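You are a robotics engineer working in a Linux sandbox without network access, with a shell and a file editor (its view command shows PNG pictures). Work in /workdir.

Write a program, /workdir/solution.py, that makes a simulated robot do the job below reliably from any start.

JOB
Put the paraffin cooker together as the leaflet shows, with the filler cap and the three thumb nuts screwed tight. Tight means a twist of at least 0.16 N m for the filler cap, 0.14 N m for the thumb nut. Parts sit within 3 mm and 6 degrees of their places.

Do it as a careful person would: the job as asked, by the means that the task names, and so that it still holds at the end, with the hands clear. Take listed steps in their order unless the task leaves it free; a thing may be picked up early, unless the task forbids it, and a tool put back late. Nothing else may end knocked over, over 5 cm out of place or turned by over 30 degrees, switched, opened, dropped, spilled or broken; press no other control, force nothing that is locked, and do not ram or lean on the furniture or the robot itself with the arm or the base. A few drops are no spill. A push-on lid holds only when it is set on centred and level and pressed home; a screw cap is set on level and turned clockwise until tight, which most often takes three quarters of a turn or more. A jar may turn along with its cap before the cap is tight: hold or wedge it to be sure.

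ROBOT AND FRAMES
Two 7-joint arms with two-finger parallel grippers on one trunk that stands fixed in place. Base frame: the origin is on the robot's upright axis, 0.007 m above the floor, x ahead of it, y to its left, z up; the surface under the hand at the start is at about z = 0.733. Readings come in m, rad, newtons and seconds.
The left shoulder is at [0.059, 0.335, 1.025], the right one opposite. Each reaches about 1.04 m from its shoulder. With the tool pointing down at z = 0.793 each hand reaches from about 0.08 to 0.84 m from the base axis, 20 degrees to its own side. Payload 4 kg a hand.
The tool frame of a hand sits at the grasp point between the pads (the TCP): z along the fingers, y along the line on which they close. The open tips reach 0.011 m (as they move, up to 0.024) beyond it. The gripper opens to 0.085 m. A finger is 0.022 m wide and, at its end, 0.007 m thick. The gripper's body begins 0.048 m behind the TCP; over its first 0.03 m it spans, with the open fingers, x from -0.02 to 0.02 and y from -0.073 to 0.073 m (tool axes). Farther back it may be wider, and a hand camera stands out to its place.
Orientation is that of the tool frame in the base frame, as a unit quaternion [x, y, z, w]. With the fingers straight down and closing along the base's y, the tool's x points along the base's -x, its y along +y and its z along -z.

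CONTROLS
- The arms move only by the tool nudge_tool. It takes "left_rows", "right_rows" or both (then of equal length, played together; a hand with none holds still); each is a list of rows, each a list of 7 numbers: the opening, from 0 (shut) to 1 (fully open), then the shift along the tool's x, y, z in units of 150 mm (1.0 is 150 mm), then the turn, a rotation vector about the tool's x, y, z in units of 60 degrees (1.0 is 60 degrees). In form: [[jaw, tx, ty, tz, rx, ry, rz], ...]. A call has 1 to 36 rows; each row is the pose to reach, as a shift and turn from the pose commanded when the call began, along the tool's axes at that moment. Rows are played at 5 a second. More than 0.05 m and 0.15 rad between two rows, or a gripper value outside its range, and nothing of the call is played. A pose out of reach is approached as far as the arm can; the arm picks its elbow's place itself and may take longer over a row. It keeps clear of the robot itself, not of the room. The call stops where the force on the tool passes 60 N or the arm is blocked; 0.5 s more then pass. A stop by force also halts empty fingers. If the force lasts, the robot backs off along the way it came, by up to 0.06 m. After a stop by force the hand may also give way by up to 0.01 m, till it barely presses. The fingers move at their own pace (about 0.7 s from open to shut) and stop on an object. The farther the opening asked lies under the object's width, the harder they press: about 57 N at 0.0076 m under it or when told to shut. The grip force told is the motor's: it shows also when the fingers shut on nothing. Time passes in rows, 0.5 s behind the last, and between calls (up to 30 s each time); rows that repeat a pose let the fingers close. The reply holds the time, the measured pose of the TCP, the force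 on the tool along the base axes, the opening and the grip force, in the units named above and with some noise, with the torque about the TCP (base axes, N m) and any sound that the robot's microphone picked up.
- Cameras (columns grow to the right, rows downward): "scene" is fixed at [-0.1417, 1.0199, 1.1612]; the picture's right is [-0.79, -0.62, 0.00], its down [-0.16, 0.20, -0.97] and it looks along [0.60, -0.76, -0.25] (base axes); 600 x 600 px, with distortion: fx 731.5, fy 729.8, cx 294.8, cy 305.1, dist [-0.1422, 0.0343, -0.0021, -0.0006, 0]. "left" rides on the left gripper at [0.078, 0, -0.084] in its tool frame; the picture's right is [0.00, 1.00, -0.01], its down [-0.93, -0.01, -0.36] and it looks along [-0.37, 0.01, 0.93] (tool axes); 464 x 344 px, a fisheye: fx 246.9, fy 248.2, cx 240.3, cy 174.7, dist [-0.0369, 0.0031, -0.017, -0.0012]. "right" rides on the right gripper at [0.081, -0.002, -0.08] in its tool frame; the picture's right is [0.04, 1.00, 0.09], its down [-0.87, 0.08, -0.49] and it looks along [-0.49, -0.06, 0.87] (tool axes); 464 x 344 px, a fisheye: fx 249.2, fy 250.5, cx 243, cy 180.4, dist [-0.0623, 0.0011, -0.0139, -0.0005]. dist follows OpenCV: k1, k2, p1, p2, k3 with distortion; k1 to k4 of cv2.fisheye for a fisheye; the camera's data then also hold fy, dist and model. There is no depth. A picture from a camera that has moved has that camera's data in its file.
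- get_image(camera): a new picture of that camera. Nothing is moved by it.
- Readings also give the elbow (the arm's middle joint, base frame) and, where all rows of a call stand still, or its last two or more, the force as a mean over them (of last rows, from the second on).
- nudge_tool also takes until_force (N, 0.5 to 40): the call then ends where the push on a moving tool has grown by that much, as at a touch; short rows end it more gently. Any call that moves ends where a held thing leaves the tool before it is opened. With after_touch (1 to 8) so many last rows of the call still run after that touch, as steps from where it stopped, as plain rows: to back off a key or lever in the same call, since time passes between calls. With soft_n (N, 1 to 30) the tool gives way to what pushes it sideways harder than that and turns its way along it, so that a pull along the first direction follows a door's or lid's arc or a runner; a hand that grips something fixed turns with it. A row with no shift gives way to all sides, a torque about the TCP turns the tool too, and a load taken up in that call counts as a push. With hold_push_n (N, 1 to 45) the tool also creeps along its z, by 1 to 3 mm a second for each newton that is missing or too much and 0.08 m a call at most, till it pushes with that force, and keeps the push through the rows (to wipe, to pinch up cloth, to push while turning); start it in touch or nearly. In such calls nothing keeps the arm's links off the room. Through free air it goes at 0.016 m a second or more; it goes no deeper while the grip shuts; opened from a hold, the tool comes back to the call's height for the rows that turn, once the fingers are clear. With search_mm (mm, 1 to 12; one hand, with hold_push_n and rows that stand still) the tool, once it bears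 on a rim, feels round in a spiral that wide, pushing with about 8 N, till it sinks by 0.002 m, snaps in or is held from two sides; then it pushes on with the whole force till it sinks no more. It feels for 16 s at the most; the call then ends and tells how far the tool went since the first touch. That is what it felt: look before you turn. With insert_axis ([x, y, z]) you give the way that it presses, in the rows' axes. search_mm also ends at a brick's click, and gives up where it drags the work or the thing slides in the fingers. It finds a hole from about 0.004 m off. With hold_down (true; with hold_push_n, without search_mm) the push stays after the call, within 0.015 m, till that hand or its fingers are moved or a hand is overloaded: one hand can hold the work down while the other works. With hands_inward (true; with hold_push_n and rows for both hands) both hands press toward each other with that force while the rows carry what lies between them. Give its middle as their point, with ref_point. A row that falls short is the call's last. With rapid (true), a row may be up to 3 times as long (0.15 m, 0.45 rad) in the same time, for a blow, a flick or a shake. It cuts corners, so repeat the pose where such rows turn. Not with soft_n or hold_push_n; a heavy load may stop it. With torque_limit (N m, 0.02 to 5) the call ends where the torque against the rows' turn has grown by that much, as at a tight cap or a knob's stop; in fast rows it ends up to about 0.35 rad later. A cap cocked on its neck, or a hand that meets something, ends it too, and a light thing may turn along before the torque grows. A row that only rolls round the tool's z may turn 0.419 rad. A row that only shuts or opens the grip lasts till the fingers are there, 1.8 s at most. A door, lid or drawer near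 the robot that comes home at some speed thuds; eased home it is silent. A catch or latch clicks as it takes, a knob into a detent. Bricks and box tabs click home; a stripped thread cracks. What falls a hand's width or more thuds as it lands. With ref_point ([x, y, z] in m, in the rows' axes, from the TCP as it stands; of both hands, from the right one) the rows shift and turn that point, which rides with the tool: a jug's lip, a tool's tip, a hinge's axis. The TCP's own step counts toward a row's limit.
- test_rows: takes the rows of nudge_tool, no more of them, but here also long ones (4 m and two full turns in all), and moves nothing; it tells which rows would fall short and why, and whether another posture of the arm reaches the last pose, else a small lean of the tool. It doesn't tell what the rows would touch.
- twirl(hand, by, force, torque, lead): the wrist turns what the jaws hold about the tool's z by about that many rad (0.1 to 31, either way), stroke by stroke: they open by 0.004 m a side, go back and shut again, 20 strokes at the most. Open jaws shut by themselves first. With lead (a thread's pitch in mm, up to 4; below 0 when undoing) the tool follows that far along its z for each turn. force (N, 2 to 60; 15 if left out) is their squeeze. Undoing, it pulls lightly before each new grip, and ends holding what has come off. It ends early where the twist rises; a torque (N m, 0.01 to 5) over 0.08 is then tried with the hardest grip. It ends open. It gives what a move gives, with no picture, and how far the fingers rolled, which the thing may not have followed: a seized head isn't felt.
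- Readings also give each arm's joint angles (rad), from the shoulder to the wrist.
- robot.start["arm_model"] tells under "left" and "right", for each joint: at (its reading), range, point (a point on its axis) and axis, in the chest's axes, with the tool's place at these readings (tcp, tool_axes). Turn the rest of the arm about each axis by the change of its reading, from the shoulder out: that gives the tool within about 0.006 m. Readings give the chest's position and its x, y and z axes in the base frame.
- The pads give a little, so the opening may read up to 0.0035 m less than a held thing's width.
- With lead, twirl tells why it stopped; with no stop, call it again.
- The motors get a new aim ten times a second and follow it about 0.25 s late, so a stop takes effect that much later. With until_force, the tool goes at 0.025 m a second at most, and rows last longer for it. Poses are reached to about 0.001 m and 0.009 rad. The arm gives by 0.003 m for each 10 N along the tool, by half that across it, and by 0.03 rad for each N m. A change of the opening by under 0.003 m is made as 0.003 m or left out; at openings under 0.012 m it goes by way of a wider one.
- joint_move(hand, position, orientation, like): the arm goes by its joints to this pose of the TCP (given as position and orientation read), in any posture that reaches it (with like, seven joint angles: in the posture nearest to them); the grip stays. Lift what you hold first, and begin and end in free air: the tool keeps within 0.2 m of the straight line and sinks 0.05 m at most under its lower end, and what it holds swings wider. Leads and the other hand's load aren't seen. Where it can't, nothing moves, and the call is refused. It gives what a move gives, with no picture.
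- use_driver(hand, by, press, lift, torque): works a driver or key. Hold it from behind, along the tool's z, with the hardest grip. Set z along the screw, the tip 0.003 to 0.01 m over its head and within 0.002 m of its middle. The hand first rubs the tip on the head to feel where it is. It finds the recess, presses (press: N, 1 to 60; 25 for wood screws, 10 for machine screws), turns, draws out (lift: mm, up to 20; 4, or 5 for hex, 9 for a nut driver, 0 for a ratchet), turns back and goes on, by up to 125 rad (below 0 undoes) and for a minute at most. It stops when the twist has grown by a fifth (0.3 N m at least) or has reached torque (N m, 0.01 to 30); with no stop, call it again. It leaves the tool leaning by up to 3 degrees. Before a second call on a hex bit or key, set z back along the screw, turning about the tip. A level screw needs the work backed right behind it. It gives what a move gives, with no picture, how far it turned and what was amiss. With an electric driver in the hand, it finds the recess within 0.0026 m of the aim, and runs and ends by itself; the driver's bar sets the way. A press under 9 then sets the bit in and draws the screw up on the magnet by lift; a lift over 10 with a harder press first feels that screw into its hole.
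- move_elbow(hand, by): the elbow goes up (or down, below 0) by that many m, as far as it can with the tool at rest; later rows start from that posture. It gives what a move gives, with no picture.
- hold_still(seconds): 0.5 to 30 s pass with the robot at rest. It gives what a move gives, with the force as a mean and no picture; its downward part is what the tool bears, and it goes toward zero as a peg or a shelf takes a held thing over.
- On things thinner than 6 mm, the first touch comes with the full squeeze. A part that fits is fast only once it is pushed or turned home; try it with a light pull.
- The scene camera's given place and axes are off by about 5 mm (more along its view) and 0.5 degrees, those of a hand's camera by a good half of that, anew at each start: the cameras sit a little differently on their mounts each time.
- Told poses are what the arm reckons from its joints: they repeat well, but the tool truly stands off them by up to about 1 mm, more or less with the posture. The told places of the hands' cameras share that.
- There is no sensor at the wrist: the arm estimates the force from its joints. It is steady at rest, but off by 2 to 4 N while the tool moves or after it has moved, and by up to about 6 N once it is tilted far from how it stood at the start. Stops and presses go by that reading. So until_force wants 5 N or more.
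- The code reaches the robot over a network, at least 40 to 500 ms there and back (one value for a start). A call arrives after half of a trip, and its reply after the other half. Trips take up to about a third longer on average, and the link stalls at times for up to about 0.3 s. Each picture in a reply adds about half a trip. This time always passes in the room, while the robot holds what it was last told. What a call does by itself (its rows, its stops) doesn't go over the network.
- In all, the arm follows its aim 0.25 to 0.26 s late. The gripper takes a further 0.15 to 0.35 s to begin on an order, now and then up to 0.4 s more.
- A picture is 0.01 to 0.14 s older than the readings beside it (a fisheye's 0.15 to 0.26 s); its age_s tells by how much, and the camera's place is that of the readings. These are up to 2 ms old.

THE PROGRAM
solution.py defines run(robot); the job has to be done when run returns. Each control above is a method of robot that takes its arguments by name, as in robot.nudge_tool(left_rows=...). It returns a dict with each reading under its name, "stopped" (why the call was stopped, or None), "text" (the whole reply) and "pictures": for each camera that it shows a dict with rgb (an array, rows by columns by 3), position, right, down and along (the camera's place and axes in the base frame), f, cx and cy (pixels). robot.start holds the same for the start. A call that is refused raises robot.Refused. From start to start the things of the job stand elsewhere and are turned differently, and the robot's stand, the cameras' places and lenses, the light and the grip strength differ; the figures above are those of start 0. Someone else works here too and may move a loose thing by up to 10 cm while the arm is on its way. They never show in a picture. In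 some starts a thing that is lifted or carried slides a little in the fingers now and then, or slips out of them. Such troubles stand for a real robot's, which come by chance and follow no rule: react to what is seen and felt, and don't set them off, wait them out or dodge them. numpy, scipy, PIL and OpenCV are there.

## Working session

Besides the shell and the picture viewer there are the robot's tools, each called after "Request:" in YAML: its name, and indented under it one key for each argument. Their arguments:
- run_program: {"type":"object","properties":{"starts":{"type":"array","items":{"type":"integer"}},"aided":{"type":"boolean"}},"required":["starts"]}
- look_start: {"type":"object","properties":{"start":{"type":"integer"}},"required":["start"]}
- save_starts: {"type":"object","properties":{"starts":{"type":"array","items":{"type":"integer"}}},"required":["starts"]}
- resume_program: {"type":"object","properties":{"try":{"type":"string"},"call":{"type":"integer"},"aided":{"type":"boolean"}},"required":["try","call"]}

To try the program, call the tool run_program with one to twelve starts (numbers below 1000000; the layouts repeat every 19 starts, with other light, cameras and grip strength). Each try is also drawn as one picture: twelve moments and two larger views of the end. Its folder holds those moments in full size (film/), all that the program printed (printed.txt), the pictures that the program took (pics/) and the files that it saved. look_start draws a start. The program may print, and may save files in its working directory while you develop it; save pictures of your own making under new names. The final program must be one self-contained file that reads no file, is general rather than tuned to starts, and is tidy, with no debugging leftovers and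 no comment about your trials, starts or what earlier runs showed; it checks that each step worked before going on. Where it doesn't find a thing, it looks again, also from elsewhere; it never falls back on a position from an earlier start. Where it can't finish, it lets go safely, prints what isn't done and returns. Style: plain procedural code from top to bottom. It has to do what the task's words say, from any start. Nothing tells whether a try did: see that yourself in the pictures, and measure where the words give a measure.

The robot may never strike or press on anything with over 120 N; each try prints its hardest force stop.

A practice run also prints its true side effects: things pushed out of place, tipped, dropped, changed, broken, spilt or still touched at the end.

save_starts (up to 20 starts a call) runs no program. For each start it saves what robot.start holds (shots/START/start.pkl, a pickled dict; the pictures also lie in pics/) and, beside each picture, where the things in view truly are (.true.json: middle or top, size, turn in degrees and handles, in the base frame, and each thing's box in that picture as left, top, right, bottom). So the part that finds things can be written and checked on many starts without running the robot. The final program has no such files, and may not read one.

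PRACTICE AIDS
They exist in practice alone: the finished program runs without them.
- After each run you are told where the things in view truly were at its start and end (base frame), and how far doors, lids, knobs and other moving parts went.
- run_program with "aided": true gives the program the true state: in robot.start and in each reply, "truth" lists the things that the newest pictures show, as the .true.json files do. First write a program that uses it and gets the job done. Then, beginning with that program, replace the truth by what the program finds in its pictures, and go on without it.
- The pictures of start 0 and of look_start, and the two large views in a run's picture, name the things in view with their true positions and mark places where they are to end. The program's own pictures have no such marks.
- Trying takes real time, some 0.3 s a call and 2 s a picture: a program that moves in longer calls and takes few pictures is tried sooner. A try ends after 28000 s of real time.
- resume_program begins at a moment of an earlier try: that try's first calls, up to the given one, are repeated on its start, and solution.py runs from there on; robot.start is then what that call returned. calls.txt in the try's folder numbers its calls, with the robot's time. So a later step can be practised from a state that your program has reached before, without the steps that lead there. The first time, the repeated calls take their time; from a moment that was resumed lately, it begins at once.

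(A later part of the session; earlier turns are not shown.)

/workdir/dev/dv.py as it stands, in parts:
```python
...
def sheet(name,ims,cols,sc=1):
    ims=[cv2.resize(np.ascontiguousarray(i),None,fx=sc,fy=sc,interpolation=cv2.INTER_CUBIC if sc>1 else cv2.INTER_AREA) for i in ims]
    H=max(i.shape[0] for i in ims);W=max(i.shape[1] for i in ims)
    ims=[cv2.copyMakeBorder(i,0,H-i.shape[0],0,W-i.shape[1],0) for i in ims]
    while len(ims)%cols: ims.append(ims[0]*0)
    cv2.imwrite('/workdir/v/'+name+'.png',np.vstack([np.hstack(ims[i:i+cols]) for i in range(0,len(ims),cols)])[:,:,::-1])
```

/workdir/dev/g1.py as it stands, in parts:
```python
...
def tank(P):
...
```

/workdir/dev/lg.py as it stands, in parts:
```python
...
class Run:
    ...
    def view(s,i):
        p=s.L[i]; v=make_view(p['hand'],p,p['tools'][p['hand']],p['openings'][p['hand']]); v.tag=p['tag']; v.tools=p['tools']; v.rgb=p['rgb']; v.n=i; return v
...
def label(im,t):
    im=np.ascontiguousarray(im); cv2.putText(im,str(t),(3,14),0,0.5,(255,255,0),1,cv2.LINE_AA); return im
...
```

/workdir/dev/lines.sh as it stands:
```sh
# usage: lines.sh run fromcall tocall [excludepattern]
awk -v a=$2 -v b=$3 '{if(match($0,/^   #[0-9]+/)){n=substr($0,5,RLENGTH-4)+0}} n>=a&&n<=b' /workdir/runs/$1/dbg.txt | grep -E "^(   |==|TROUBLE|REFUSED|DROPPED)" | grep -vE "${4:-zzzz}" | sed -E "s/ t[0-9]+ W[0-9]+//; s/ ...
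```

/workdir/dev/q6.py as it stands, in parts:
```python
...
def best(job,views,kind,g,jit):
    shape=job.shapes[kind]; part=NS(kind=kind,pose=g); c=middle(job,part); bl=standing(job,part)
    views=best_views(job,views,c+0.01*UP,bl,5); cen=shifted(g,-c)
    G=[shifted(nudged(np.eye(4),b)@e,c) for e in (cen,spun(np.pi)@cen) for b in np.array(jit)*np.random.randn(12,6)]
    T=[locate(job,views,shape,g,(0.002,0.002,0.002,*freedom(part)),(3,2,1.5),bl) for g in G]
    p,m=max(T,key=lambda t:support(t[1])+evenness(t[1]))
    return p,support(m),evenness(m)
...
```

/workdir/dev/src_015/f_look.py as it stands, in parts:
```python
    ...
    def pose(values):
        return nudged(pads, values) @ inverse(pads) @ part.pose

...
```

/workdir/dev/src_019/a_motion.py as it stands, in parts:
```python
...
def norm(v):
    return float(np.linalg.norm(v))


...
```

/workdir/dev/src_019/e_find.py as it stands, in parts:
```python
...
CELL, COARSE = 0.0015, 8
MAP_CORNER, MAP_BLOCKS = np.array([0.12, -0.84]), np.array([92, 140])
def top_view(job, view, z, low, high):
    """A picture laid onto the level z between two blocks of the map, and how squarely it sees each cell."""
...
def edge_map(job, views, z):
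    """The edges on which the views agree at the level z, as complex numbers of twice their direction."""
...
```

```bash
cd /workdir/dev; sh lines.sh 020_start101 596 622 "zzz" | cut -c1-150; grep -A12 "#755 screw" ../runs/020_start99/dbg.txt | cut -c1-400 | head -14; sh lines.sh 020_start99 744 754 | cut -c1-150; sed -n 755,757p ../runs/020_start99/calls.txt | cut -c1-600
```

```text
 #596 travel/reach_cooker l p [0.502,-0.0558,0.8748] F [0.0,-1.0,0.2] w 0.0275 e [ 3.4 2.1 -1.8] 
 see_tank tank [192] [0 0 0 0 0 0] 0.54 [0.54] [1338]
 #598 reach_cooker/screw l p [0.4975,-0.0566,0.8675] F [1.2,0.4,0.2] w 0.0275 e [ 0.8 -0.3 0.4] 
 see_tank tank [193] [-0.2 0 0 0 0 0] 0.55 [0.55] [1311]
 #600 reach_cooker/screw l p [0.563,-0.0485,0.8483] F [-0.8,-1.2,-0.9] w 0.0275 e [-0.8 -0.1 -0. ] 
 #601 set_jaw/close_on l p [0.563,-0.0485,0.8483] F [-1.0,-1.7,-0.6] w 0.0148 e [0. 0. 0.] 
 #602 travel/reach_cooker r p [0.7214,-0.0043,0.9657] F [-1.6,-2.8,-1.3] w 0.034 e [ 0. -0. 0.2] 
 see_tank tank [194] [0.0 -0.1 0.1 0 0 0] 0.61 [0.61] [555]
 #604 reach_cooker/screw r p [0.7246,-0.0074,0.961] F [-0.3,-2.0,-1.8] w 0.034 e [ 0.8 -0.5 -0.4] 
 see_tank tank [195] [0.0 -0.1 0.1 0 0 0] 0.62 [0.62] [587]
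 #606 reach_cooker/screw r p [0.7235,-0.0065,0.9366] F [-1.1,-3.2,-2.0] w 0.034 e [-0.6 0.1 0.2] 
 #607 set_jaw/close_on r p [0.7236,-0.0066,0.9367] F [-0.9,-2.9,-2.1] w 0.0236 e [ 0.1 -0.1 0.1] 
 #608 screw/persist r p [0.7161,0.0085,0.937] F [-0.2,-0.6,-0.2] w 0.0236 e [-0.2 -0.4 0.6] 
 #609 screw/persist r p [0.725,-0.0057,0.9365] F [-1.5,-3.1,-2.0] w 0.0332 e [0.9 0.9 0.1] 
 #610 set_jaw/close_on r p [0.7247,-0.006,0.9364] F [-1.6,-3.6,-1.6] w 0.0228 e [-0.3 -0.3 -0.1] 
 #611 screw/persist r p [0.7165,0.008,0.9364] F [1.7,-2.5,1.2] w 0.0224 e [ 0.2 -0.9 0. ] 
 #612 screw/persist r p [0.7242,-0.0057,0.9358] F [0.2,-1.7,-2.2] w 0.034 e [ 0.1 0.9 -0.6] 
 #613 set_jaw/close_on r p [0.7235,-0.0051,0.9361] F [-1.2,-1.4,-2.4] w 0.0228 e [-0.7 0.6 0.3] 
 #614 screw/persist r p [0.7173,0.0086,0.936] F [1.0,3.3,-1.1] w 0.0224 e [ 1. -0.3 -0.4] 
 #615 screw/persist r p [0.7237,-0.0074,0.9365] F [-1.8,-2.8,-1.8] w 0.034 e [-0.4 -0.8 0.1] 
 #616 set_jaw/close_on r p [0.7241,-0.0078,0.9367] F [1.6,-3.0,-2.3] w 0.0231 e [ 0.4 -0.4 0.2] 
 #617 screw/persist r p [0.7155,0.0092,0.9368] F [2.0,-1.3,-1.0] w 0.0231 e [-0.8 0.3 0.4] 
 #618 screw/persist r p [0.7247,-0.0063,0.9366] F [-0.1,-1.5,-1.8] w 0.0337 e [0.6 0.3 0.2] 
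 #619 set_jaw/close_on r p [0.7244,-0.0056,0.9358] F [2.3,-3.4,-2.8] w 0.0236 e [-0.3 0.7 -0.8] 
 #620 screw/persist r p [0.7162,0.0089,0.9362] F [3.0,0.4,-1.6] w 0.0236 e [-0.1 -0. -0.2] 
 #621 screw/persist r p [0.7241,-0.0068,0.9369] F [-0.4,-1.9,-1.0] w 0.0332 e [-0. -0.2 0.5] 
 #622 set_jaw/close_on r p [0.7237,-0.006,0.9367] F [-1.6,-1.4,-2.1] w 0.0236 e [-0.4 0.8 -0.2] 
   #755 screw/persist r t1560 W2491 p [0.6964, -0.0413, 0.9248] F [2.4, -8.2, 1.0] Tz -0.22 w 0.022 e [ 4.6 -9.8  0.5] SHORT 
rce: 81.1
right_joint angles: [0.824, 1.087, 0.754, 0.667, -0.211, 1.405, -1.306]
right_elbow: [0.32, -0.06, 1.217]
right joints allow a turn about the tool's z of: [1.92, -4.712]
chest position: [-0.0001, -0.0002, 1.0247]
chest axes: [[1.0, 0.0001, 0.0], [-0.0001, 1.0, 0.0002], [0.0, -0.0002, 1.0]] [0.824, 1.087, 0.754, 0.667, -0.211, 1.405, -1.306] [4.6 -9.8 0.5 -0.3 -0.2 -0.6]
   #756 screw/persist r t1565 W2514 p [0.6952, -0.0347, 0.9237] F [-0.6, 1.4, -1.3] Tz 0.07 w 0.0325 e [-2.8  9.9 -0.6] SHORT 
right_grip_force: 0.1
right_joint angles: [0.049, 1.147, -0.815, 0.606, 0.283, 1.422, 1.312]
right_elbow: [0.441, -0.3188, 1.202]
right joints allow a turn about the tool's z of: [4.538, -1.92]
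chest position: [-0.0, 0.0, 1.0247]
 #744 screw/persist r p [0.6964,-0.0355,0.9225] F [0.2,0.5,-0.7] w 0.0331 e [-1.6 9.1 -1.8] SHORT 
 #745 set_jaw/close_on r p [0.6934,-0.035,0.923] F [-6.7,-0.2,0.9] w 0.0215 e [-3. 0.5 0.5] 
 #746 screw/persist r p [0.6975,-0.0405,0.9242] F [0.1,-8.7,-0.3] w 0.0215 e [ 5.7 -9. -0.1] SHORT 
 #747 screw/persist r p [0.6958,-0.0367,0.9246] F [1.4,0.1,0.7] w 0.0328 e [-2.2 7.9 0.3] SHORT 
 #748 set_jaw/close_on r p [0.6944,-0.036,0.9241] F [-1.7,0.3,1.4] w 0.022 e [-1.4 0.7 -0.5] 
 #749 screw/persist r p [0.6954,-0.04,0.926] F [1.0,-8.3,-1.5] w 0.022 e [ 3.6 -8.5 1.7] SHORT 
 #750 screw/persist r p [0.6957,-0.0368,0.9233] F [0.5,0.1,-1.6] w 0.0331 e [-2.3 7.8 -1. ] SHORT 
 #751 set_jaw/close_on r p [0.6939,-0.0361,0.9227] F [-4.1,-1.7,0.0] w 0.0215 e [-1.8 0.7 -0.6] 
 #752 screw/persist r p [0.6962,-0.0409,0.9248] F [-0.7,-10.2,0.2] w 0.0215 e [ 4.4 -9.4 0.5] SHORT 
 #753 screw/persist r p [0.6958,-0.0358,0.9243] F [0.7,-0.9,-1.7] w 0.0328 e [-2.2 8.8 0. ] SHORT 
 #754 set_jaw/close_on r p [0.6938,-0.0353,0.9237] F [-3.8,-2.4,-0.8] w 0.022 e [-2. 0.5 -0.6] 
755 1560.0 s nudge_tool
756 1565.3 s nudge_tool
757 1567.0 s nudge_tool
```

```bash
cd /workdir/dev; cat src/c_shapes.py | sed -n 1,130p; for r in 104 101 113; do echo == $r; grep -B12 "met something beside" ../runs/020_start$r/dbg.txt | grep -E "== pick|SHORT|see_loose" | sed -E "s/ t[0-9]+ W[0-9]+//; s/the force on.*//; s/  +/ /g; s/, /,/g" | cut -c1-150 | head -12; done
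```

```text
# ---------------------------------------------------------------- shapes

def tip_reach(opening):
    """How far the finger tips stand beyond the TCP."""
    return np.sqrt(0.05715 ** 2 - (opening / 2 - 0.0049) ** 2) - 0.0325


def finger_boxes(opening):
    """Boxes (low and high corner, in tool axes) around the fingers and their links."""
    half, tip = opening / 2, tip_reach(opening)
    one_side = [((-0.011, half, tip - 0.038), (0.011, half + 0.0075, tip)),
                ((-0.008, half + 0.0075, tip - 0.038), (0.008, half + 0.015, tip - 0.002)),
                ((-0.018, half + 0.001, tip - 0.054), (0.018, half + 0.018, tip - 0.038)),
                ((-0.014, half + 0.018, tip - 0.066), (0.014, half + 0.034, tip - 0.043)),
                ((-0.0195, 0.6 * half, -0.08), (0.0195, 0.063 + 0.25 * half, tip - 0.058))]
    boxes = [((-0.0375, -0.0375, -0.11), (0.0375, 0.0375, -0.075))]
    for (x0, y0, z0), (x1, y1, z1) in one_side:
        boxes += [((x0, y0, z0), (x1, y1, z1)), ((x0, -y1, z0), (x1, -y0, z1))]
    return np.array(boxes)


WRIST_BOXES = np.array([((0.062, -0.022, -0.120), (0.110, 0.022, -0.073)),
                        ((0.030, -0.012, -0.135), (0.075, 0.012, -0.095)),
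                        ((-0.068, -0.025, -0.130), (-0.030, 0.025, -0.072)),
                        ((-0.046, -0.046, -0.310), (0.046, 0.046, -0.100)),
                        ((-0.015, -0.064, -0.098), (0.015, 0.064, -0.080)),
                        ((0.030, -0.050, -0.175), (0.092, 0.050, -0.130))])

# Each part as a stack of tubes: outer radius, inner radius, foot and top, in mm at nominal size.
PROFILES = {
    "cap": [(14.0, 0, 0, 15.3)],
    "wick": [(3.5, 0, 0, 17.6), (6.1, 0, 17.6, 31.1), (3.7, 0, 31.1, 39.6)],
    "narrow sleeve": [(26.5, 24.0, 0, 81.5)],
    "wide sleeve": [(49.2, 46.55, 0, 81.5)],
    "chimney": [(61.3, 58.8, 0, 84.2)],
    "spreader": [(22.0, 0, 0, 7.6), (29.7, 0, 7.6, 9.2), (6.9, 0, 12.0, 24.6)],
    "spacer": [(7.1, 3.9, 0, 88.2)],
    "nut": [(7.0, 3.6, 0, 3.6), (11.3, 3.6, 3.6, 14.7)],
}
TANK_TOP, TUBE_TOP, ROD_TOP = 60.0, 80.0, 169.2
TUBE_CIRCLE, ROD_CIRCLE, NECK_CIRCLE = 37.4, 86.25, 85.15
STAND_THICKNESS = 7.4


def around(radius, degrees):
    return [tuple(radius * heading(np.radians(d))[:2]) for d in degrees]


TUBES = around(TUBE_CIRCLE, range(30, 360, 60))
RODS = around(ROD_CIRCLE, (60, 180, 300))


def make_shape(name, size, solids=(), rings=(), walls=(), lines=()):
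    unit = size / 1000
    solids = np.reshape(solids, (-1, 6)) * unit
    return SimpleNamespace(name=name, solids=solids, skin=skin(solids),
                           rings=np.reshape(rings, (-1, 4)) * unit,
                           walls=np.reshape(walls, (-1, 5)) * unit,
                           lines=np.reshape(lines, (-1, 2, 3)) * unit)


def rims(solids):
    return [(x, y, radius, z) for x, y, outer, inner, foot, top in solids
            for radius in (outer, inner) if radius for z in (foot, top)]


def tank_shape(size):
    solids = [(0, 0, 105.2, 0, 0, 53.7), (0, 0, 100.65, 0, 53.7, TANK_TOP),
              (0, 0, 57.2, 51.9, TANK_TOP, 67.9), (0, 0, 21.95, 0, TANK_TOP, 67.9),
              (NECK_CIRCLE, 0, 9.7, 0, TANK_TOP, 72.2)]
    solids += [(x, y, 6.9, 4.05, TANK_TOP, TUBE_TOP) for x, y in TUBES]
    rings = [(x, y, radius, top) for x, y, outer, inner, _, top in solids
             for radius in (outer, inner) if radius]
    rings += [(NECK_CIRCLE, 0, 8.1, 72.2)] + [(x, y, 1.8, ROD_TOP) for x, y in RODS]
    solids += [(x, y, 2.67, 0, TANK_TOP, ROD_TOP - 1) for x, y in RODS]
    walls = [(x, y, outer, foot, top) for x, y, outer, _, foot, top in solids[4:]]
    return make_shape("tank", size, solids, rings, walls)


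def stand_shape(size):
    solids = [(0, 0, 76.3, 65.4, 0, STAND_THICKNESS)]
    solids += [(x, y, 10.9, 4.8, 0, STAND_THICKNESS) for x, y in RODS]
    rings, lines = rims(solids), []
    for angle in np.radians([0, 120, 240]):
        along, across = heading(angle), 2.6 * heading(angle + np.pi / 2)
        lines += [(46 * along + side + 27.5 * UP, 86 * along + side + 27.5 * UP)
                  for side in (across, -across)]
        solids += [(*(r * along)[:2], 2.6, 0, 7 + abs(r - 68) / 2, 27.4) for r in range(44, 90, 4)]
    return make_shape("stand", size, solids, rings, lines=lines)


def make_shapes(size):
    shapes = {"tank": tank_shape(size), "stand": stand_shape(size)}
    for kind, profile in PROFILES.items():
        solids = [(0, 0, *tube) for tube in profile]
        walls = [(0, 0, outer, foot, top) for outer, _, foot, top in profile]
        shapes[kind] = make_shape(kind, size, solids, rims(solids) + [(0, 0, 11.4, 0)] * (kind == "cap"), walls)
    return shapes


def pads_shape(opening):
    half, tip = 500 * opening, 1000 * tip_reach(opening)
    lines = []
    for y in (-half, half):
        out = np.sign(y)
        lines += [((9.45, y + out, tip - 1.4), (9.45, y + 6.5 * out, tip - 1.4)),
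                  ((10.9, y, tip - 3), (10.9, y, tip - 35))]
        if opening > 0.04:
            lines += [((8.5, y, tip), (-8.5, y, tip)), ((-10.9, y, tip - 3), (-10.9, y, tip - 35))]
    return make_shape("pads", 1.0, lines=lines)


def placed_shape(shape, pose):
    """The shape after a shift and a turn about the vertical."""
    def carried(rows, heights):
        rows = rows.copy()
        rows[:, :2] = rows[:, :2] @ pose[:2, :2].T + pose[:2, 3]
        rows[:, -heights:] += pose[2, 3]
        return rows
    return SimpleNamespace(name=shape.name, solids=carried(shape.solids, 2), rings=carried(shape.rings, 1),
                           walls=carried(shape.walls, 2), lines=apply(pose, shape.lines))


def joined(shapes):
    return SimpleNamespace(name=shapes[0].name, **{
        key: np.concatenate([getattr(shape, key) for shape in shapes])
        for key in ("solids", "rings", "walls", "lines")})

== 104
== pick 551 183 right nut lean 0.00
 see_loose nut [184,185] [-0.6 -0.6 0.2 0 0 0] 0.73 [0.77,0.66] [74,90]
 #561 pick/fit_part r p [0.3148,0.1135,0.7673] F [0.2,1.2,-2.8] Tz 0.08 w 0.0371 e [-0.2 -0.1 7. ] SHORT {'stopped': 'row 4 (right hand): 
== pick 642 225 right nut lean 0.00
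 see_loose nut [226,227] [-0.5 -0.7 0 0 0 0] 0.71 [0.77,0.63] [71,93]
 #650 pick/fit_part r p [0.3176,0.1148,0.7671] F [0.6,0.7,0.8] Tz 0.09 w 0.0378 e [2.4 1.3 6.5] SHORT {'stopped': 'row 5 (right hand): 
 see_loose nut [268,269] [-0.6 -0.3 0.3 0 0 0] 0.72 [0.8,0.62] [71,91]
 #739 pick/fit_part r p [0.316,0.1139,0.7672] F [0.8,-1.1,8.2] Tz 0.08 w 0.0374 e [0.8 0.1 6.1] SHORT 
== pick 820 309 right nut lean 0.00
 see_loose nut [310,311] [-0.9 -0.2 0.6 0 0 0] 0.68 [0.77,0.57] [70,91]
== 101
== pick 1003 330 left nut lean 0.30
 see_loose nut [331,332] [-0.4 0.1 -0.2 0 0 0] 0.63 [0.7,0.53] [63,79]
 #1011 pick/fit_part l p [0.6136,0.371,0.778] F [0.6,-1.4,-0.5] Tz 0.22 w 0.0376 e [1.1 0.1 7.1] SHORT {'stopped': 'row 5 (left hand): 
== pick 1092 372 left nut lean 0.30
 see_loose nut [373,374] [-0.5 0.3 0.1 0 0 0] 0.70 [0.68,0.68] [67,77]
 #1102 pick/fit_part l p [0.6117,0.3718,0.778] F [1.3,0.8,-0.3] Tz 0.32 w 0.0376 e [0.8 0. 6.7] SHORT {'stopped': 'row 4 (left hand): 
== pick 1183 414 left nut lean 0.30
 see_loose nut [415,416] [-0.3 0.2 0 0 0 0] 0.69 [0.69,0.64] [71,79]
 #1193 pick/fit_part l p [0.6119,0.3711,0.7779] F [0.2,0.6,1.1] Tz 0.22 w 0.0376 e [ 0.2 -0.4 6.4] SHORT {'stopped': 'row 5 (left hand): 
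== pick 1359 471 left nut lean 0.60
 see_loose nut [472,473] [-0.7 -0.2 -0.4 0 0 0] 0.56 [0.63,0.44] [63,64]
 #1369 pick/fit_part l p [0.6102,0.3843,0.778] F [0.3,-0.3,-0.4] Tz 0.05 w 0.0372 e [-0.4 -0.3 7.2] SHORT {'stopped': 'row 5 (left hand): 
== 113
== pick 549 183 left nut lean 0.00
 see_loose nut [184,185] [-0.3 -0.8 -0.3 0 0 0] 0.78 [0.69,0.78] [44,77]
 #557 pick/fit_part l p [0.369,0.3458,0.7846] F [-2.3,1.3,1.0] Tz 0.19 w 0.0357 e [ 0.3 -0.2 3.2] SHORT {'stopped': 'row 5 (left hand): 
```

```bash
cd /workdir/dev; cat s4.py; cat lg.py | head -60; OMP_NUM_THREADS=1 python s4.py 020_start104:184,185 020_start101:331,332
```

```text
from lg import *
ims=[]
for a in sys.argv[1:]:
    r,ii=a.split(':'); R=Run(r)
    for i in map(int,ii.split(',')):
        v=R.view(i); job=R.job(i); im=v.rgb.copy()
        if v.hand in job.mount:
            for p in project(job,v,job.clutter): cv2.circle(im,(int(p[0]),int(p[1])),0,(255,0,0),-1)
        ims.append(label(im,f'{r[-7:]} {i} {v.tag[:22]}'))
sheet('a',ims,3)
from geo import *
class Run:
    def __init__(s,run):
        s.L,s.ex=loadlog(run); s.run=run
    def job(s,i=None,call=None):
        d=pickle.loads(s.L[i]['state'] if call is None else s.ex['states'][call]); job=NS(**d); job.shapes=make_shapes(job.size)
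        if not hasattr(job,'clutter'):
            ks=[k for k in s.ex['states'] if k<=s.L[i]['call']]
            job.clutter=pickle.loads(s.ex['states'][max(ks)])['clutter'] if ks else np.zeros((0,3))
        p=s.L[i] if call is None else [p for p in s.L if p['call']<=call][-1]
        job.reply={}; job.setbacks=0; job.chance=np.random.default_rng(0)
        for h in HANDS:
            job.reply[h+'_position']=p['tools'][h][:3,3]; job.reply[h+'_orientation']=Rotation.from_matrix(p['tools'][h][:3,:3]).as_quat(); job.reply[h+'_opening']=p['openings'][h]
        return job
    def view(s,i):
        p=s.L[i]; v=make_view(p['hand'],p,p['tools'][p['hand']],p['openings'][p['hand']]); v.tag=p['tag']; v.tools=p['tools']; v.rgb=p['rgb']; v.n=i; return v
    def truth(s,i):
        c=s.L[i]['call']; t=[t for t in s.ex['truth'] if t[0]<=c]; return t[-1][2] if t else []
def label(im,t):
    im=np.ascontiguousarray(im); cv2.putText(im,str(t),(3,14),0,0.5,(255,255,0),1,cv2.LINE_AA); return im
def six(T): return np.r_[T[:3,3]*1e3,np.degrees(Rotation.from_matrix(T[:3,:3]).as_rotvec())].round(1)
def dif(A,B): return np.r_[(A-B)[:3,3]*1e3,np.degrees(Rotation.from_matrix(A[:3,:3]@B[:3,:3].T).as_rotvec())].round(1)
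NAMES={'wick':'wick','narrow sleeve':'narrow burner sleeve','wide sleeve':'wide burner sleeve','chimney':'cooker chimney','spreader':'flame spreader','stand':'pot stand','spacer':'spacer','cap':'filler cap','nut':'thumb nut','tank':'paraffin cooker tank'}
def near_truth(R,i,kind,c):
    ts=[t for t in R.truth(i) if t['name']==NAMES[kind]]
    if not ts: return None
    t=min(ts,key=lambda t:norm(np.array(t['centre'])-c))
    return t if norm(np.array(t['centre'])-c)<0.03 else None
def tilt(T): return np.degrees(np.arccos(min(1,T[2,2])))
```

View /workdir/v/a.png

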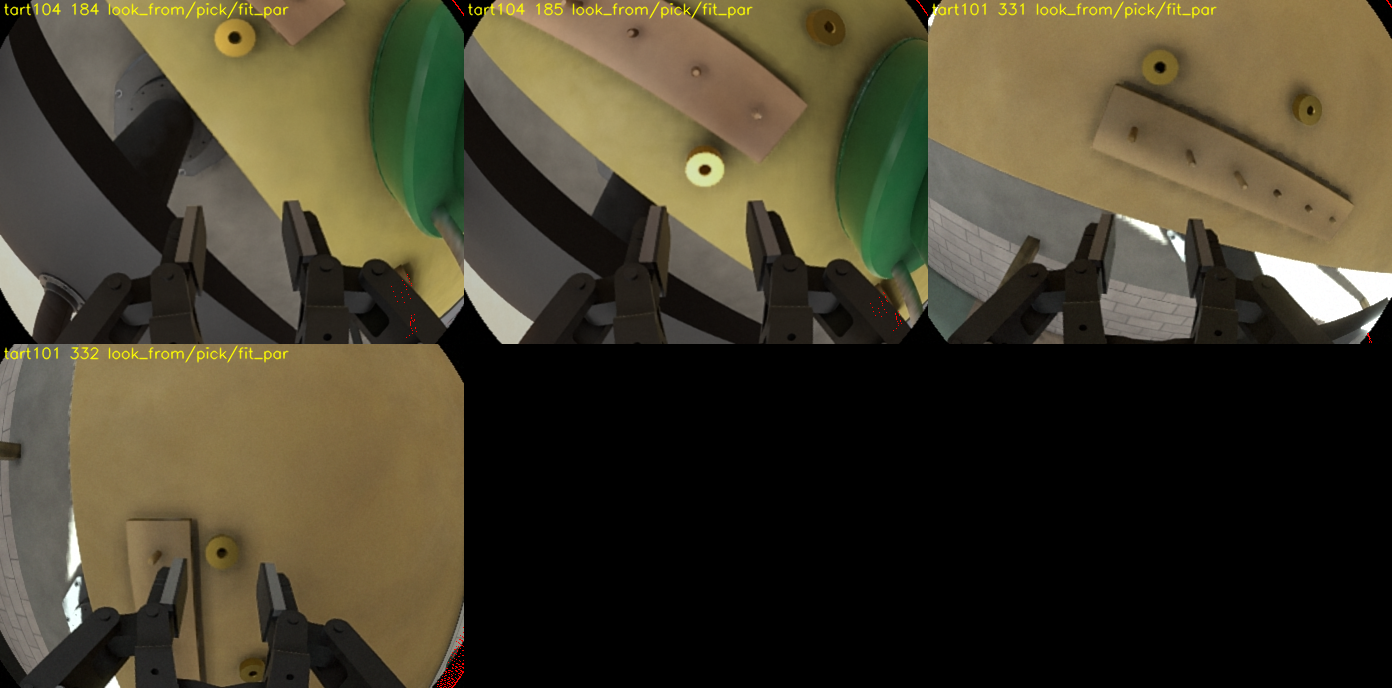

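```bash
cd /workdir/dev; cat src/e_find.py; cat q5.py
```

```text
# ---------------------------------------------------------------- finding things

COUNTS = {"stand": 1, "chimney": 1, "wide sleeve": 1, "narrow sleeve": 1, "spreader": 1,
          "spacer": 3, "cap": 1, "nut": 3, "wick": 6}
LEAST_SUPPORT = {"tank": 0.3, "stand": 0.3, "chimney": 0.33, "wide sleeve": 0.33, "narrow sleeve": 0.38,
                 "spreader": 0.47, "spacer": 0.35, "cap": 0.4, "nut": 0.36, "wick": 0.27}
TABLE_LEVELS = np.arange(0.716, 0.765, 0.006)
BASES, FLOORS = (0.0, 0.006, 0.012), (0.0, 0.012, 0.025, 0.06)
CELL, COARSE = 0.0015, 8
MAP_CORNER, MAP_BLOCKS = np.array([0.12, -0.84]), np.array([92, 140])


def top_view(job, view, z, low, high):
    """A picture laid onto the level z between two blocks of the map, and how squarely it sees each cell."""
    blocks = np.mgrid[low[0]:high[0], low[1]:high[1]].transpose(1, 2, 0)
    points = np.insert(MAP_CORNER + CELL * (COARSE * (blocks + 0.5) - 0.5), 2, z, axis=2)
    ray = camera(job, view)[:3, 3] - points
    worth = ray[..., 2:] ** 4 / np.linalg.norm(ray, axis=2, keepdims=True) ** 6
    fine = cv2.resize(np.float32(np.dstack([project(job, view, points), worth])), None, fx=COARSE, fy=COARSE)
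    places = fine[..., :2].copy()
    return sample(view.image, places), fine[..., 2] * sample(clear_mask(job, view), places, cv2.INTER_NEAREST)


def edge_map(job, views, z):
    """The edges on which the views agree at the level z, as complex numbers of twice their direction."""
    edges, weights = np.zeros(MAP_BLOCKS * COARSE, np.complex64), np.full(MAP_BLOCKS * COARSE, 2.0, np.float32)
    for view in views:
        eye = camera(job, view)[:3, 3]
        low, high = (np.clip((eye[:2] + side * (eye[2] - z) - MAP_CORNER) // (CELL * COARSE), 0, MAP_BLOCKS)
                     .astype(int) for side in (-0.9, 0.9))
        if (high > low).all():
            image, worth = top_view(job, view, z, low, high)
            dx, dy = (cv2.Sobel(image, -1, *order, scale=1 / 8) for order in ((0, 1), (1, 0)))
            xx, yy, xy, light = (cv2.transform(term, np.ones((1, 3))) for term in (dx * dx, dy * dy, dx * dy, image))
            window = tuple(slice(a, b) for a, b in zip(low * COARSE, high * COARSE))
            edges[window] += (xx - yy + 2j * xy) * (worth / (xx + yy + (3 + 0.012 * light) ** 2))
            weights[window] += worth
    return edges / weights


def likely_poses(job, views, shape, rests, count, maps, within=2.0):
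    """Among shifted copies of the resting poses, within so far of the tank, those that best suit the edge maps."""
    scores = []
    for rest in rests:
        points, tangents = outline(shape, apply(inverse(rest), rest[:3, 3] + 0.3 * UP), 700)
        points, tangents = apply(rest, points), tangents @ rest[:3, :3].T
        levels = np.round(points[:, 2] / 0.006).astype(int)
        cells = np.round(points[:, :2] / CELL).astype(int)
        half = np.abs(cells).max()
        score = np.zeros(MAP_BLOCKS * COARSE, np.float32)
        for level in np.unique(levels):
            if level not in maps:
                maps[level] = edge_map(job, views, level * 0.006)
            kernel, own = np.zeros((2 * half + 1,) * 2, complex), levels == level
            np.add.at(kernel, tuple((cells[own] + half).T), -(tangents[own] @ (1, 1j, 0)) ** 2 / len(points))
            for half_of in (np.real, np.imag):
                score += cv2.filter2D(half_of(maps[level]).copy(), -1, half_of(kernel).copy())
        scores.append(score)
    best, which = np.max(scores, axis=0), np.argmax(scores, axis=0)
    peaks = np.argwhere((best == cv2.dilate(best, np.ones((13, 13)))) & (best > 0.04))
    peaks = peaks[np.linalg.norm(MAP_CORNER + CELL * peaks - job.tank[:2, 3], axis=1) < within]
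    peaks = peaks[np.argsort(-best[tuple(peaks.T)])[:count]]
    return [shifted(rests[which[tuple(peak)]], np.append(MAP_CORNER + CELL * peak, 0)) for peak in peaks]


def best_views(job, views, point, blockers=(), count=4):
    """The views that show a point from nearest by."""
    def shows(view):
        return (sample(clear_mask(job, view), project(job, view, point[None]), cv2.INTER_NEAREST)[0]
                and not hidden(point[None], camera(job, view)[:3, 3], blockers)[0])
    return sorted(filter(shows, views), key=lambda view: norm((view.told[:3, 3] - point) * (2, 2, 1)))[:count]


def facing(job, views, pose):
    """The tank's pose, turned by those sixths of a turn that put neck and rods where they are seen.

    Once work on the tank has begun, the way it faced before counts as well.
    """
    def likelihood(turned):
        matches = locate(job, views, marks_shape(job, 0.06), turned, (0.001, 0.001, 0.003, 0, 0, 0.02), (3, 2))[1]
        return support(matches) + (0.1 if job.fitted else 0) * turned[:3, 0] @ job.tank[:3, 0]

    return max((pose @ spun(angle) for angle in np.radians(range(0, 360, 60))), key=likelihood)


def search_tank(job, views, levels):
    """How well the views bear out the tank where they show it best, and its pose there."""
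    shape, found = cooker_shape(job), [(0.0, job.tank)]
    for guess in likely_poses(job, views, shape, [frame(z * UP) for z in levels], 2, {}):
        near = best_views(job, views, guess[:3, 3] + 0.1 * UP, count=2)
        tries = [locate(job, near, shape, guess @ spun(angle), (0.004, 0.004, 0.006, 0, 0, 0.06), (4, 3, 2))
                 for angle in np.radians(range(0, 120, 10))]
        pose = max(tries, key=lambda result: support(result[1]))[0]
        near = best_views(job, views, pose[:3, 3] + 0.1 * UP, count=5)
        pose, matches = locate(job, near, shape, pose, (0.003, 0.003, 0.005, 0, 0, 0.03), (3, 2))
        found.append((support(matches), facing(job, near, pose)))
    return max(found, key=lambda result: result[0])


def calibrate(job, views):
    """Fits the tank's pose and size, and how the cameras truly sit, to views of the tank and the pads."""
    number = {id(view): i for i, view in enumerate(views)}

    def fix(values, hand):
        return nudged(np.eye(4), values[7 + 6 * HANDS.index(hand):])

    def place(values, view, shape):
        if shape.name == "pads":
            return inverse(job.mount[view.hand] @ fix(values, view.hand))
        tank = shifted(nudged(job.tank, values), values[19 + 3 * number[id(view)]:][:3])
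        tank[:3, :3] *= 1 + values[6]
        return inverse(view.told @ fix(values, view.hand)) @ tank

    spread = ([0.005] * 3 + [1e-6, 1e-6, 0.03, 0.025] + [0.002, 0.002, 0.004, 0.006, 0.006, 0.006] * 2
              + [0.0003] * 3 * len(views))
    sights = [(view, shape) for view in views for shape in (job.shapes["tank"], pads_shape(view.opening))]
    values, matches = fit(job, sights, place, spread, (7, 6, 5, 4, 3, 2, 2, 1.5))
    job.tank, job.size = nudged(job.tank, values), job.size * (1 + values[6])
    job.fix = {hand: fix(values, hand) for hand in HANDS}
    job.shapes = make_shapes(job.size)
    return support(matches[::2])


def stereo_points(job, pair):
    """The points in the room that two views, taken side by side, both show."""
    eyes = [camera(job, view)[:3, 3] for view in pair]
    base, focal = norm(eyes[1] - eyes[0]), 200
    right = (eyes[1] - eyes[0]) / base
    down = np.cross(camera(job, pair[0])[:3, 2], right)
    axes = np.array([right, down / norm(down), np.cross(right, down) / norm(down)])
    rows, columns = np.mgrid[:340, :580]
    rays = np.dstack([(columns - 330) / focal, (rows - 170) / focal, np.ones(rows.shape)]) @ axes
    places = [project(job, view, eye + rays) for view, eye in zip(pair, eyes)]
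    images = [np.uint8(sample(view.image, at)) for view, at in zip(pair, places)]
    masks = [sample(clear_mask(job, view), at, cv2.INTER_NEAREST) > 0 for view, at in zip(pair, places)]
    disparity = cv2.StereoSGBM_create(0, 128, 5, 600, 2400, disp12MaxDiff=1, uniquenessRatio=15,
                                      speckleWindowSize=100, speckleRange=1).compute(*images) / 16
    texture = cv2.blur(np.abs(cv2.Sobel(images[0], cv2.CV_32F, 1, 0, scale=1 / 8)).sum(axis=2), (3, 3))
    sure = (disparity > 20) & (texture > 9) & masks[0]
    sure &= np.take_along_axis(masks[1], np.clip(columns - disparity, 0, columns).astype(int), axis=1)
    return eyes[0] + rays[sure] * (focal * base / disparity[sure])[:, None]


def find_clutter(job, pairs):
    """Points on whatever stands up from the table, where two pairs of views agree on them."""
    voxels = [np.unique(np.round((stereo_points(job, pair) - job.table * UP) / 0.008), axis=0) for pair in pairs]
    voxels, votes = np.unique(np.concatenate(voxels), axis=0, return_counts=True)
    voxels = voxels[(votes > 1) & (voxels[:, 2] > 2)]
    crowded = KDTree(voxels).query_ball_point(voxels, 2.5, return_length=True) > 4
    return voxels[crowded] * 0.008 + job.table * UP


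def middle(job, part):
    return apply(part.pose, height(job.shapes[part.kind]) / 2 * UP)


def gaps(points, others):
    """How far each point lies from the nearest of the others, seen from above."""
    return KDTree(others[:, :2]).query(points[:, :2])[0]


def standing(job, but=None):
    """The tubes that can hide a loose part from a camera."""
    shapes = [placed_shape(job.shapes[part.kind], part.pose) for part in job.loose
              if part is not but and upright(part.pose)]
    return joined([placed_shape(cooker_shape(job), job.tank)] + shapes).solids


def has_room(job, part):
    """Whether nothing known takes up the place where a part seems to be."""
    points = apply(part.pose, job.shapes[part.kind].skin)
    taller = job.clutter[job.clutter[:, 2] > max(points[:, 2].max() + 0.012, job.table + 0.055)]
    known = obstacles(job, clutter=False)
    known = known[known[:, 2] > job.table + (0.065 if points[:, 2].min() > job.table + 0.045 else 0.004)]
    return np.median(gaps(points, known)) > 0.006 and (gaps(taller, points) < 0.012).sum() < 4


def freedom(part):
    """How far a loose part may be turned, about the base axes, from where it is thought to be."""
    return (0.03, 0.03, 0.06) if lying(part.pose) else (0, 0, 0.06 * (part.kind == "stand"))


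def stands_out(job, views, part):
    """What a small part's colour says for it, from 0 to 1.5: a true one has colours that do not occur round it."""
    shape = job.shapes[part.kind]
    if girth(shape) > 0.02:
        return 1.0
    for view in best_views(job, views, middle(job, part), count=1):
        outside = np.ones(view.image.shape[:2], np.uint8)
        cv2.fillConvexPoly(outside, cv2.convexHull(np.int32(project(job, view, apply(part.pose, shape.skin)).round())), 0)
        away = cv2.distanceTransform(outside, cv2.DIST_L2, 3) * norm((view.told - part.pose)[:3, 3]) / view.focal[0]
        own, near = view.image[outside == 0], view.image[abs(away - 0.006) < 0.003]
        return 1.5 * np.mean(KDTree(near).query(own, [len(near) // 100 + 1])[0] > 12)
    return 0.0


def size_up(job, views, part, guesses, count=5, spans=(3, 2, 1.5)):
    """Puts the part at the pose, near one of the guesses, that the nearest views bear out best.

    No part is sunk into the table, and the underside of a nut or cap has fainter edges than its top.
    """
    shape, blockers, tries = job.shapes[part.kind], standing(job, part), []
    views = best_views(job, views, middle(job, part) + 0.01 * UP, blockers, count)
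    for part.pose in guesses:
        pose, matches = locate(job, views, shape, part.pose, (0.002, 0.002, 0.002, *freedom(part)), spans, blockers)
        sunk = job.table - apply(pose, shape.skin)[:, 2].min()
        tries.append((support(matches) * (1.12 if pose[2, 2] < -0.9 else 1) - 100 * max(sunk - 0.002, 0), pose))
    part.score, part.pose = max(tries, key=lambda result: result[0])


def missing(job, kind):
    return COUNTS[kind] - sum(part.kind == kind for part in job.loose + job.fitted)


def stances(shape):
    """Groups of poses in which a part may rest over the origin: as it was laid out, and then after a fall."""
    groups = [[spun(angle) for angle in np.radians(range(0, 120 if shape.name == "stand" else 1, 8))]]
    if shape.name not in ("stand", "spreader"):
        angles = np.radians(range(0, 360, 10) if height(shape) < 0.05 else range(0, 180, 5))
        groups.append([spun(angle) @ on_its_side(shape) for angle in angles])
    return groups + [[on_its_head(shape)]] * (shape.name in THREADS)


def laid_out(job, views, kind, maps):
    """Upright parts of this kind, wherever the views may show one."""
    shape, parts = job.shapes[kind], []
    levels = [job.table + z for z in BASES if z == 0 or girth(shape) < 0.04]
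    rests = [shifted(pose, z * UP) for z in levels for pose in stances(shape)[0]]
    for pose in likely_poses(job, views, shape, rests, 6 + 6 * COUNTS[kind], maps):
        part = SimpleNamespace(kind=kind, pose=pose)
        if has_room(job, part):
            size_up(job, views, part, [shifted(pose, (z - pose[2, 3]) * UP) for z in levels])
            parts.append(part)
    return parts


def fallen(job, views, kind, maps):
    """Parts of this kind that may have fallen onto the table, onto a holder or onto the tank."""
    shape, parts = job.shapes[kind], []
    for z in FLOORS if girth(shape) < 0.04 else FLOORS[:1]:
        for group in stances(shape):
            rests = [shifted(pose, (job.table + z) * UP) for pose in group]
            poses = likely_poses(job, views, shape, rests, 300, maps, 0.105 if z == FLOORS[-1] else 2)
            found = [SimpleNamespace(kind=kind, pose=pose) for pose in poses]
            for part in [part for part in found if stands_out(job, views, part) > 0.5 and has_room(job, part)][:10]:
                size_up(job, views, part, [part.pose])
                parts.append(part)
    return parts


def note(job, part):
    """Takes a part that has been found off the clutter and onto the list of loose parts."""
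    points = apply(part.pose, job.shapes[part.kind].skin)
    margin = np.where(job.clutter[:, 2] < points[:, 2].max() + 0.008, 0.016, 0.005)
    job.clutter = job.clutter[gaps(job.clutter, points) > margin]
    job.loose.append(part)


def bare_spots(job, views):
    """Places on the bare table, each with the radius that is bare round it."""
    edges = np.max([np.abs(edge_map(job, views, job.table + z)) for z in (0, 0.012, 0.024)], axis=0)
    places = MAP_CORNER + CELL * np.dstack(np.indices(edges.shape))
    away = np.linalg.norm(places - job.tank[:2, 3], axis=2)
    patches = cv2.connectedComponents(cv2.erode(np.uint8((edges < 0.22) & (away < 0.65) & (places[..., 0] < 1.0)), np.ones((7, 7))))[1]
    table = np.bincount(patches[(away < 0.17) & (patches > 0)], minlength=2)[1:].argmax() + 1
    room = CELL * cv2.distanceTransform(np.uint8(patches == table), cv2.DIST_L2, 5)
    return np.dstack([places, room])[::16, ::16].reshape(-1, 3)
from lg import *
ims=[]
for run in sys.argv[1:]:
    R=Run(run); idx=[i for i,p in enumerate(R.L) if 'survey' in p['tag']]
    idx=[i for i in idx if i>42][:36]; job=R.job(idx[-1])
    acc=np.zeros((*(MAP_BLOCKS*COARSE),3),'f4'); best=np.zeros(MAP_BLOCKS*COARSE,'f4')
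    for i in idx:
        im,w=top_view(job,R.view(i),job.table+0.008,np.array([0,0]),MAP_BLOCKS); m=w>best; acc[m]=im[m]; best[m]=w[m]
    ims.append(label(np.uint8(acc[::-1,::-1][190:660,:760]),run))
sheet('a',ims,2)
```

```bash
cd /workdir/dev; cat > q12.py <<'E'
from lg import *
ims=[]
for run in sys.argv[1:]:
    R=Run(run); idx=[i for i,p in enumerate(R.L) if i<42]
    job=R.job(44); views=[R.view(i) for i in idx]
    acc=np.zeros((*(MAP_BLOCKS*COARSE),3),'f4'); best=np.zeros(MAP_BLOCKS*COARSE,'f4')
    for v in views[:36]:
        im,w=top_view(job,v,job.table+0.012,np.array([0,0]),MAP_BLOCKS); m=w>best; acc[m]=im[m]; best[m]=w[m]
    edges = np.max([np.abs(edge_map(job, views, job.table + z)) for z in (0, 0.012, 0.024)], axis=0)
    places = MAP_CORNER + CELL * np.dstack(np.indices(edges.shape))
    away = np.linalg.norm(places - job.tank[:2, 3], axis=2)
    patches = cv2.connectedComponents(cv2.erode(np.uint8((edges < 0.22) & (away < 0.65) & (places[..., 0] < 1.0)), np.ones((7, 7))))[1]
    table = np.bincount(patches[(away < 0.17) & (patches > 0)], minlength=2)[1:].argmax() + 1
    bare=patches==table
    im=np.uint8(acc); im[~bare]=np.uint8(im[~bare]*0.6+np.array([0,0,100]))
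    c=np.mean([p.pose[:2,3] for p in job.loose if p.kind=='spacer'],axis=0); c=((c-MAP_CORNER)/CELL).astype(int)
    im=np.pad(im,((200,200),(200,200),(0,0)))[c[0]+80:c[0]+320,c[1]+50:c[1]+350]
    ims.append(label(cv2.resize(im[::-1,::-1],None,fx=1.15,fy=1.15),run))
sheet('a',ims,4)
E
OMP_NUM_THREADS=1 python q12.py $(ls ../runs | grep ^020)
```

```text
(no output)
```

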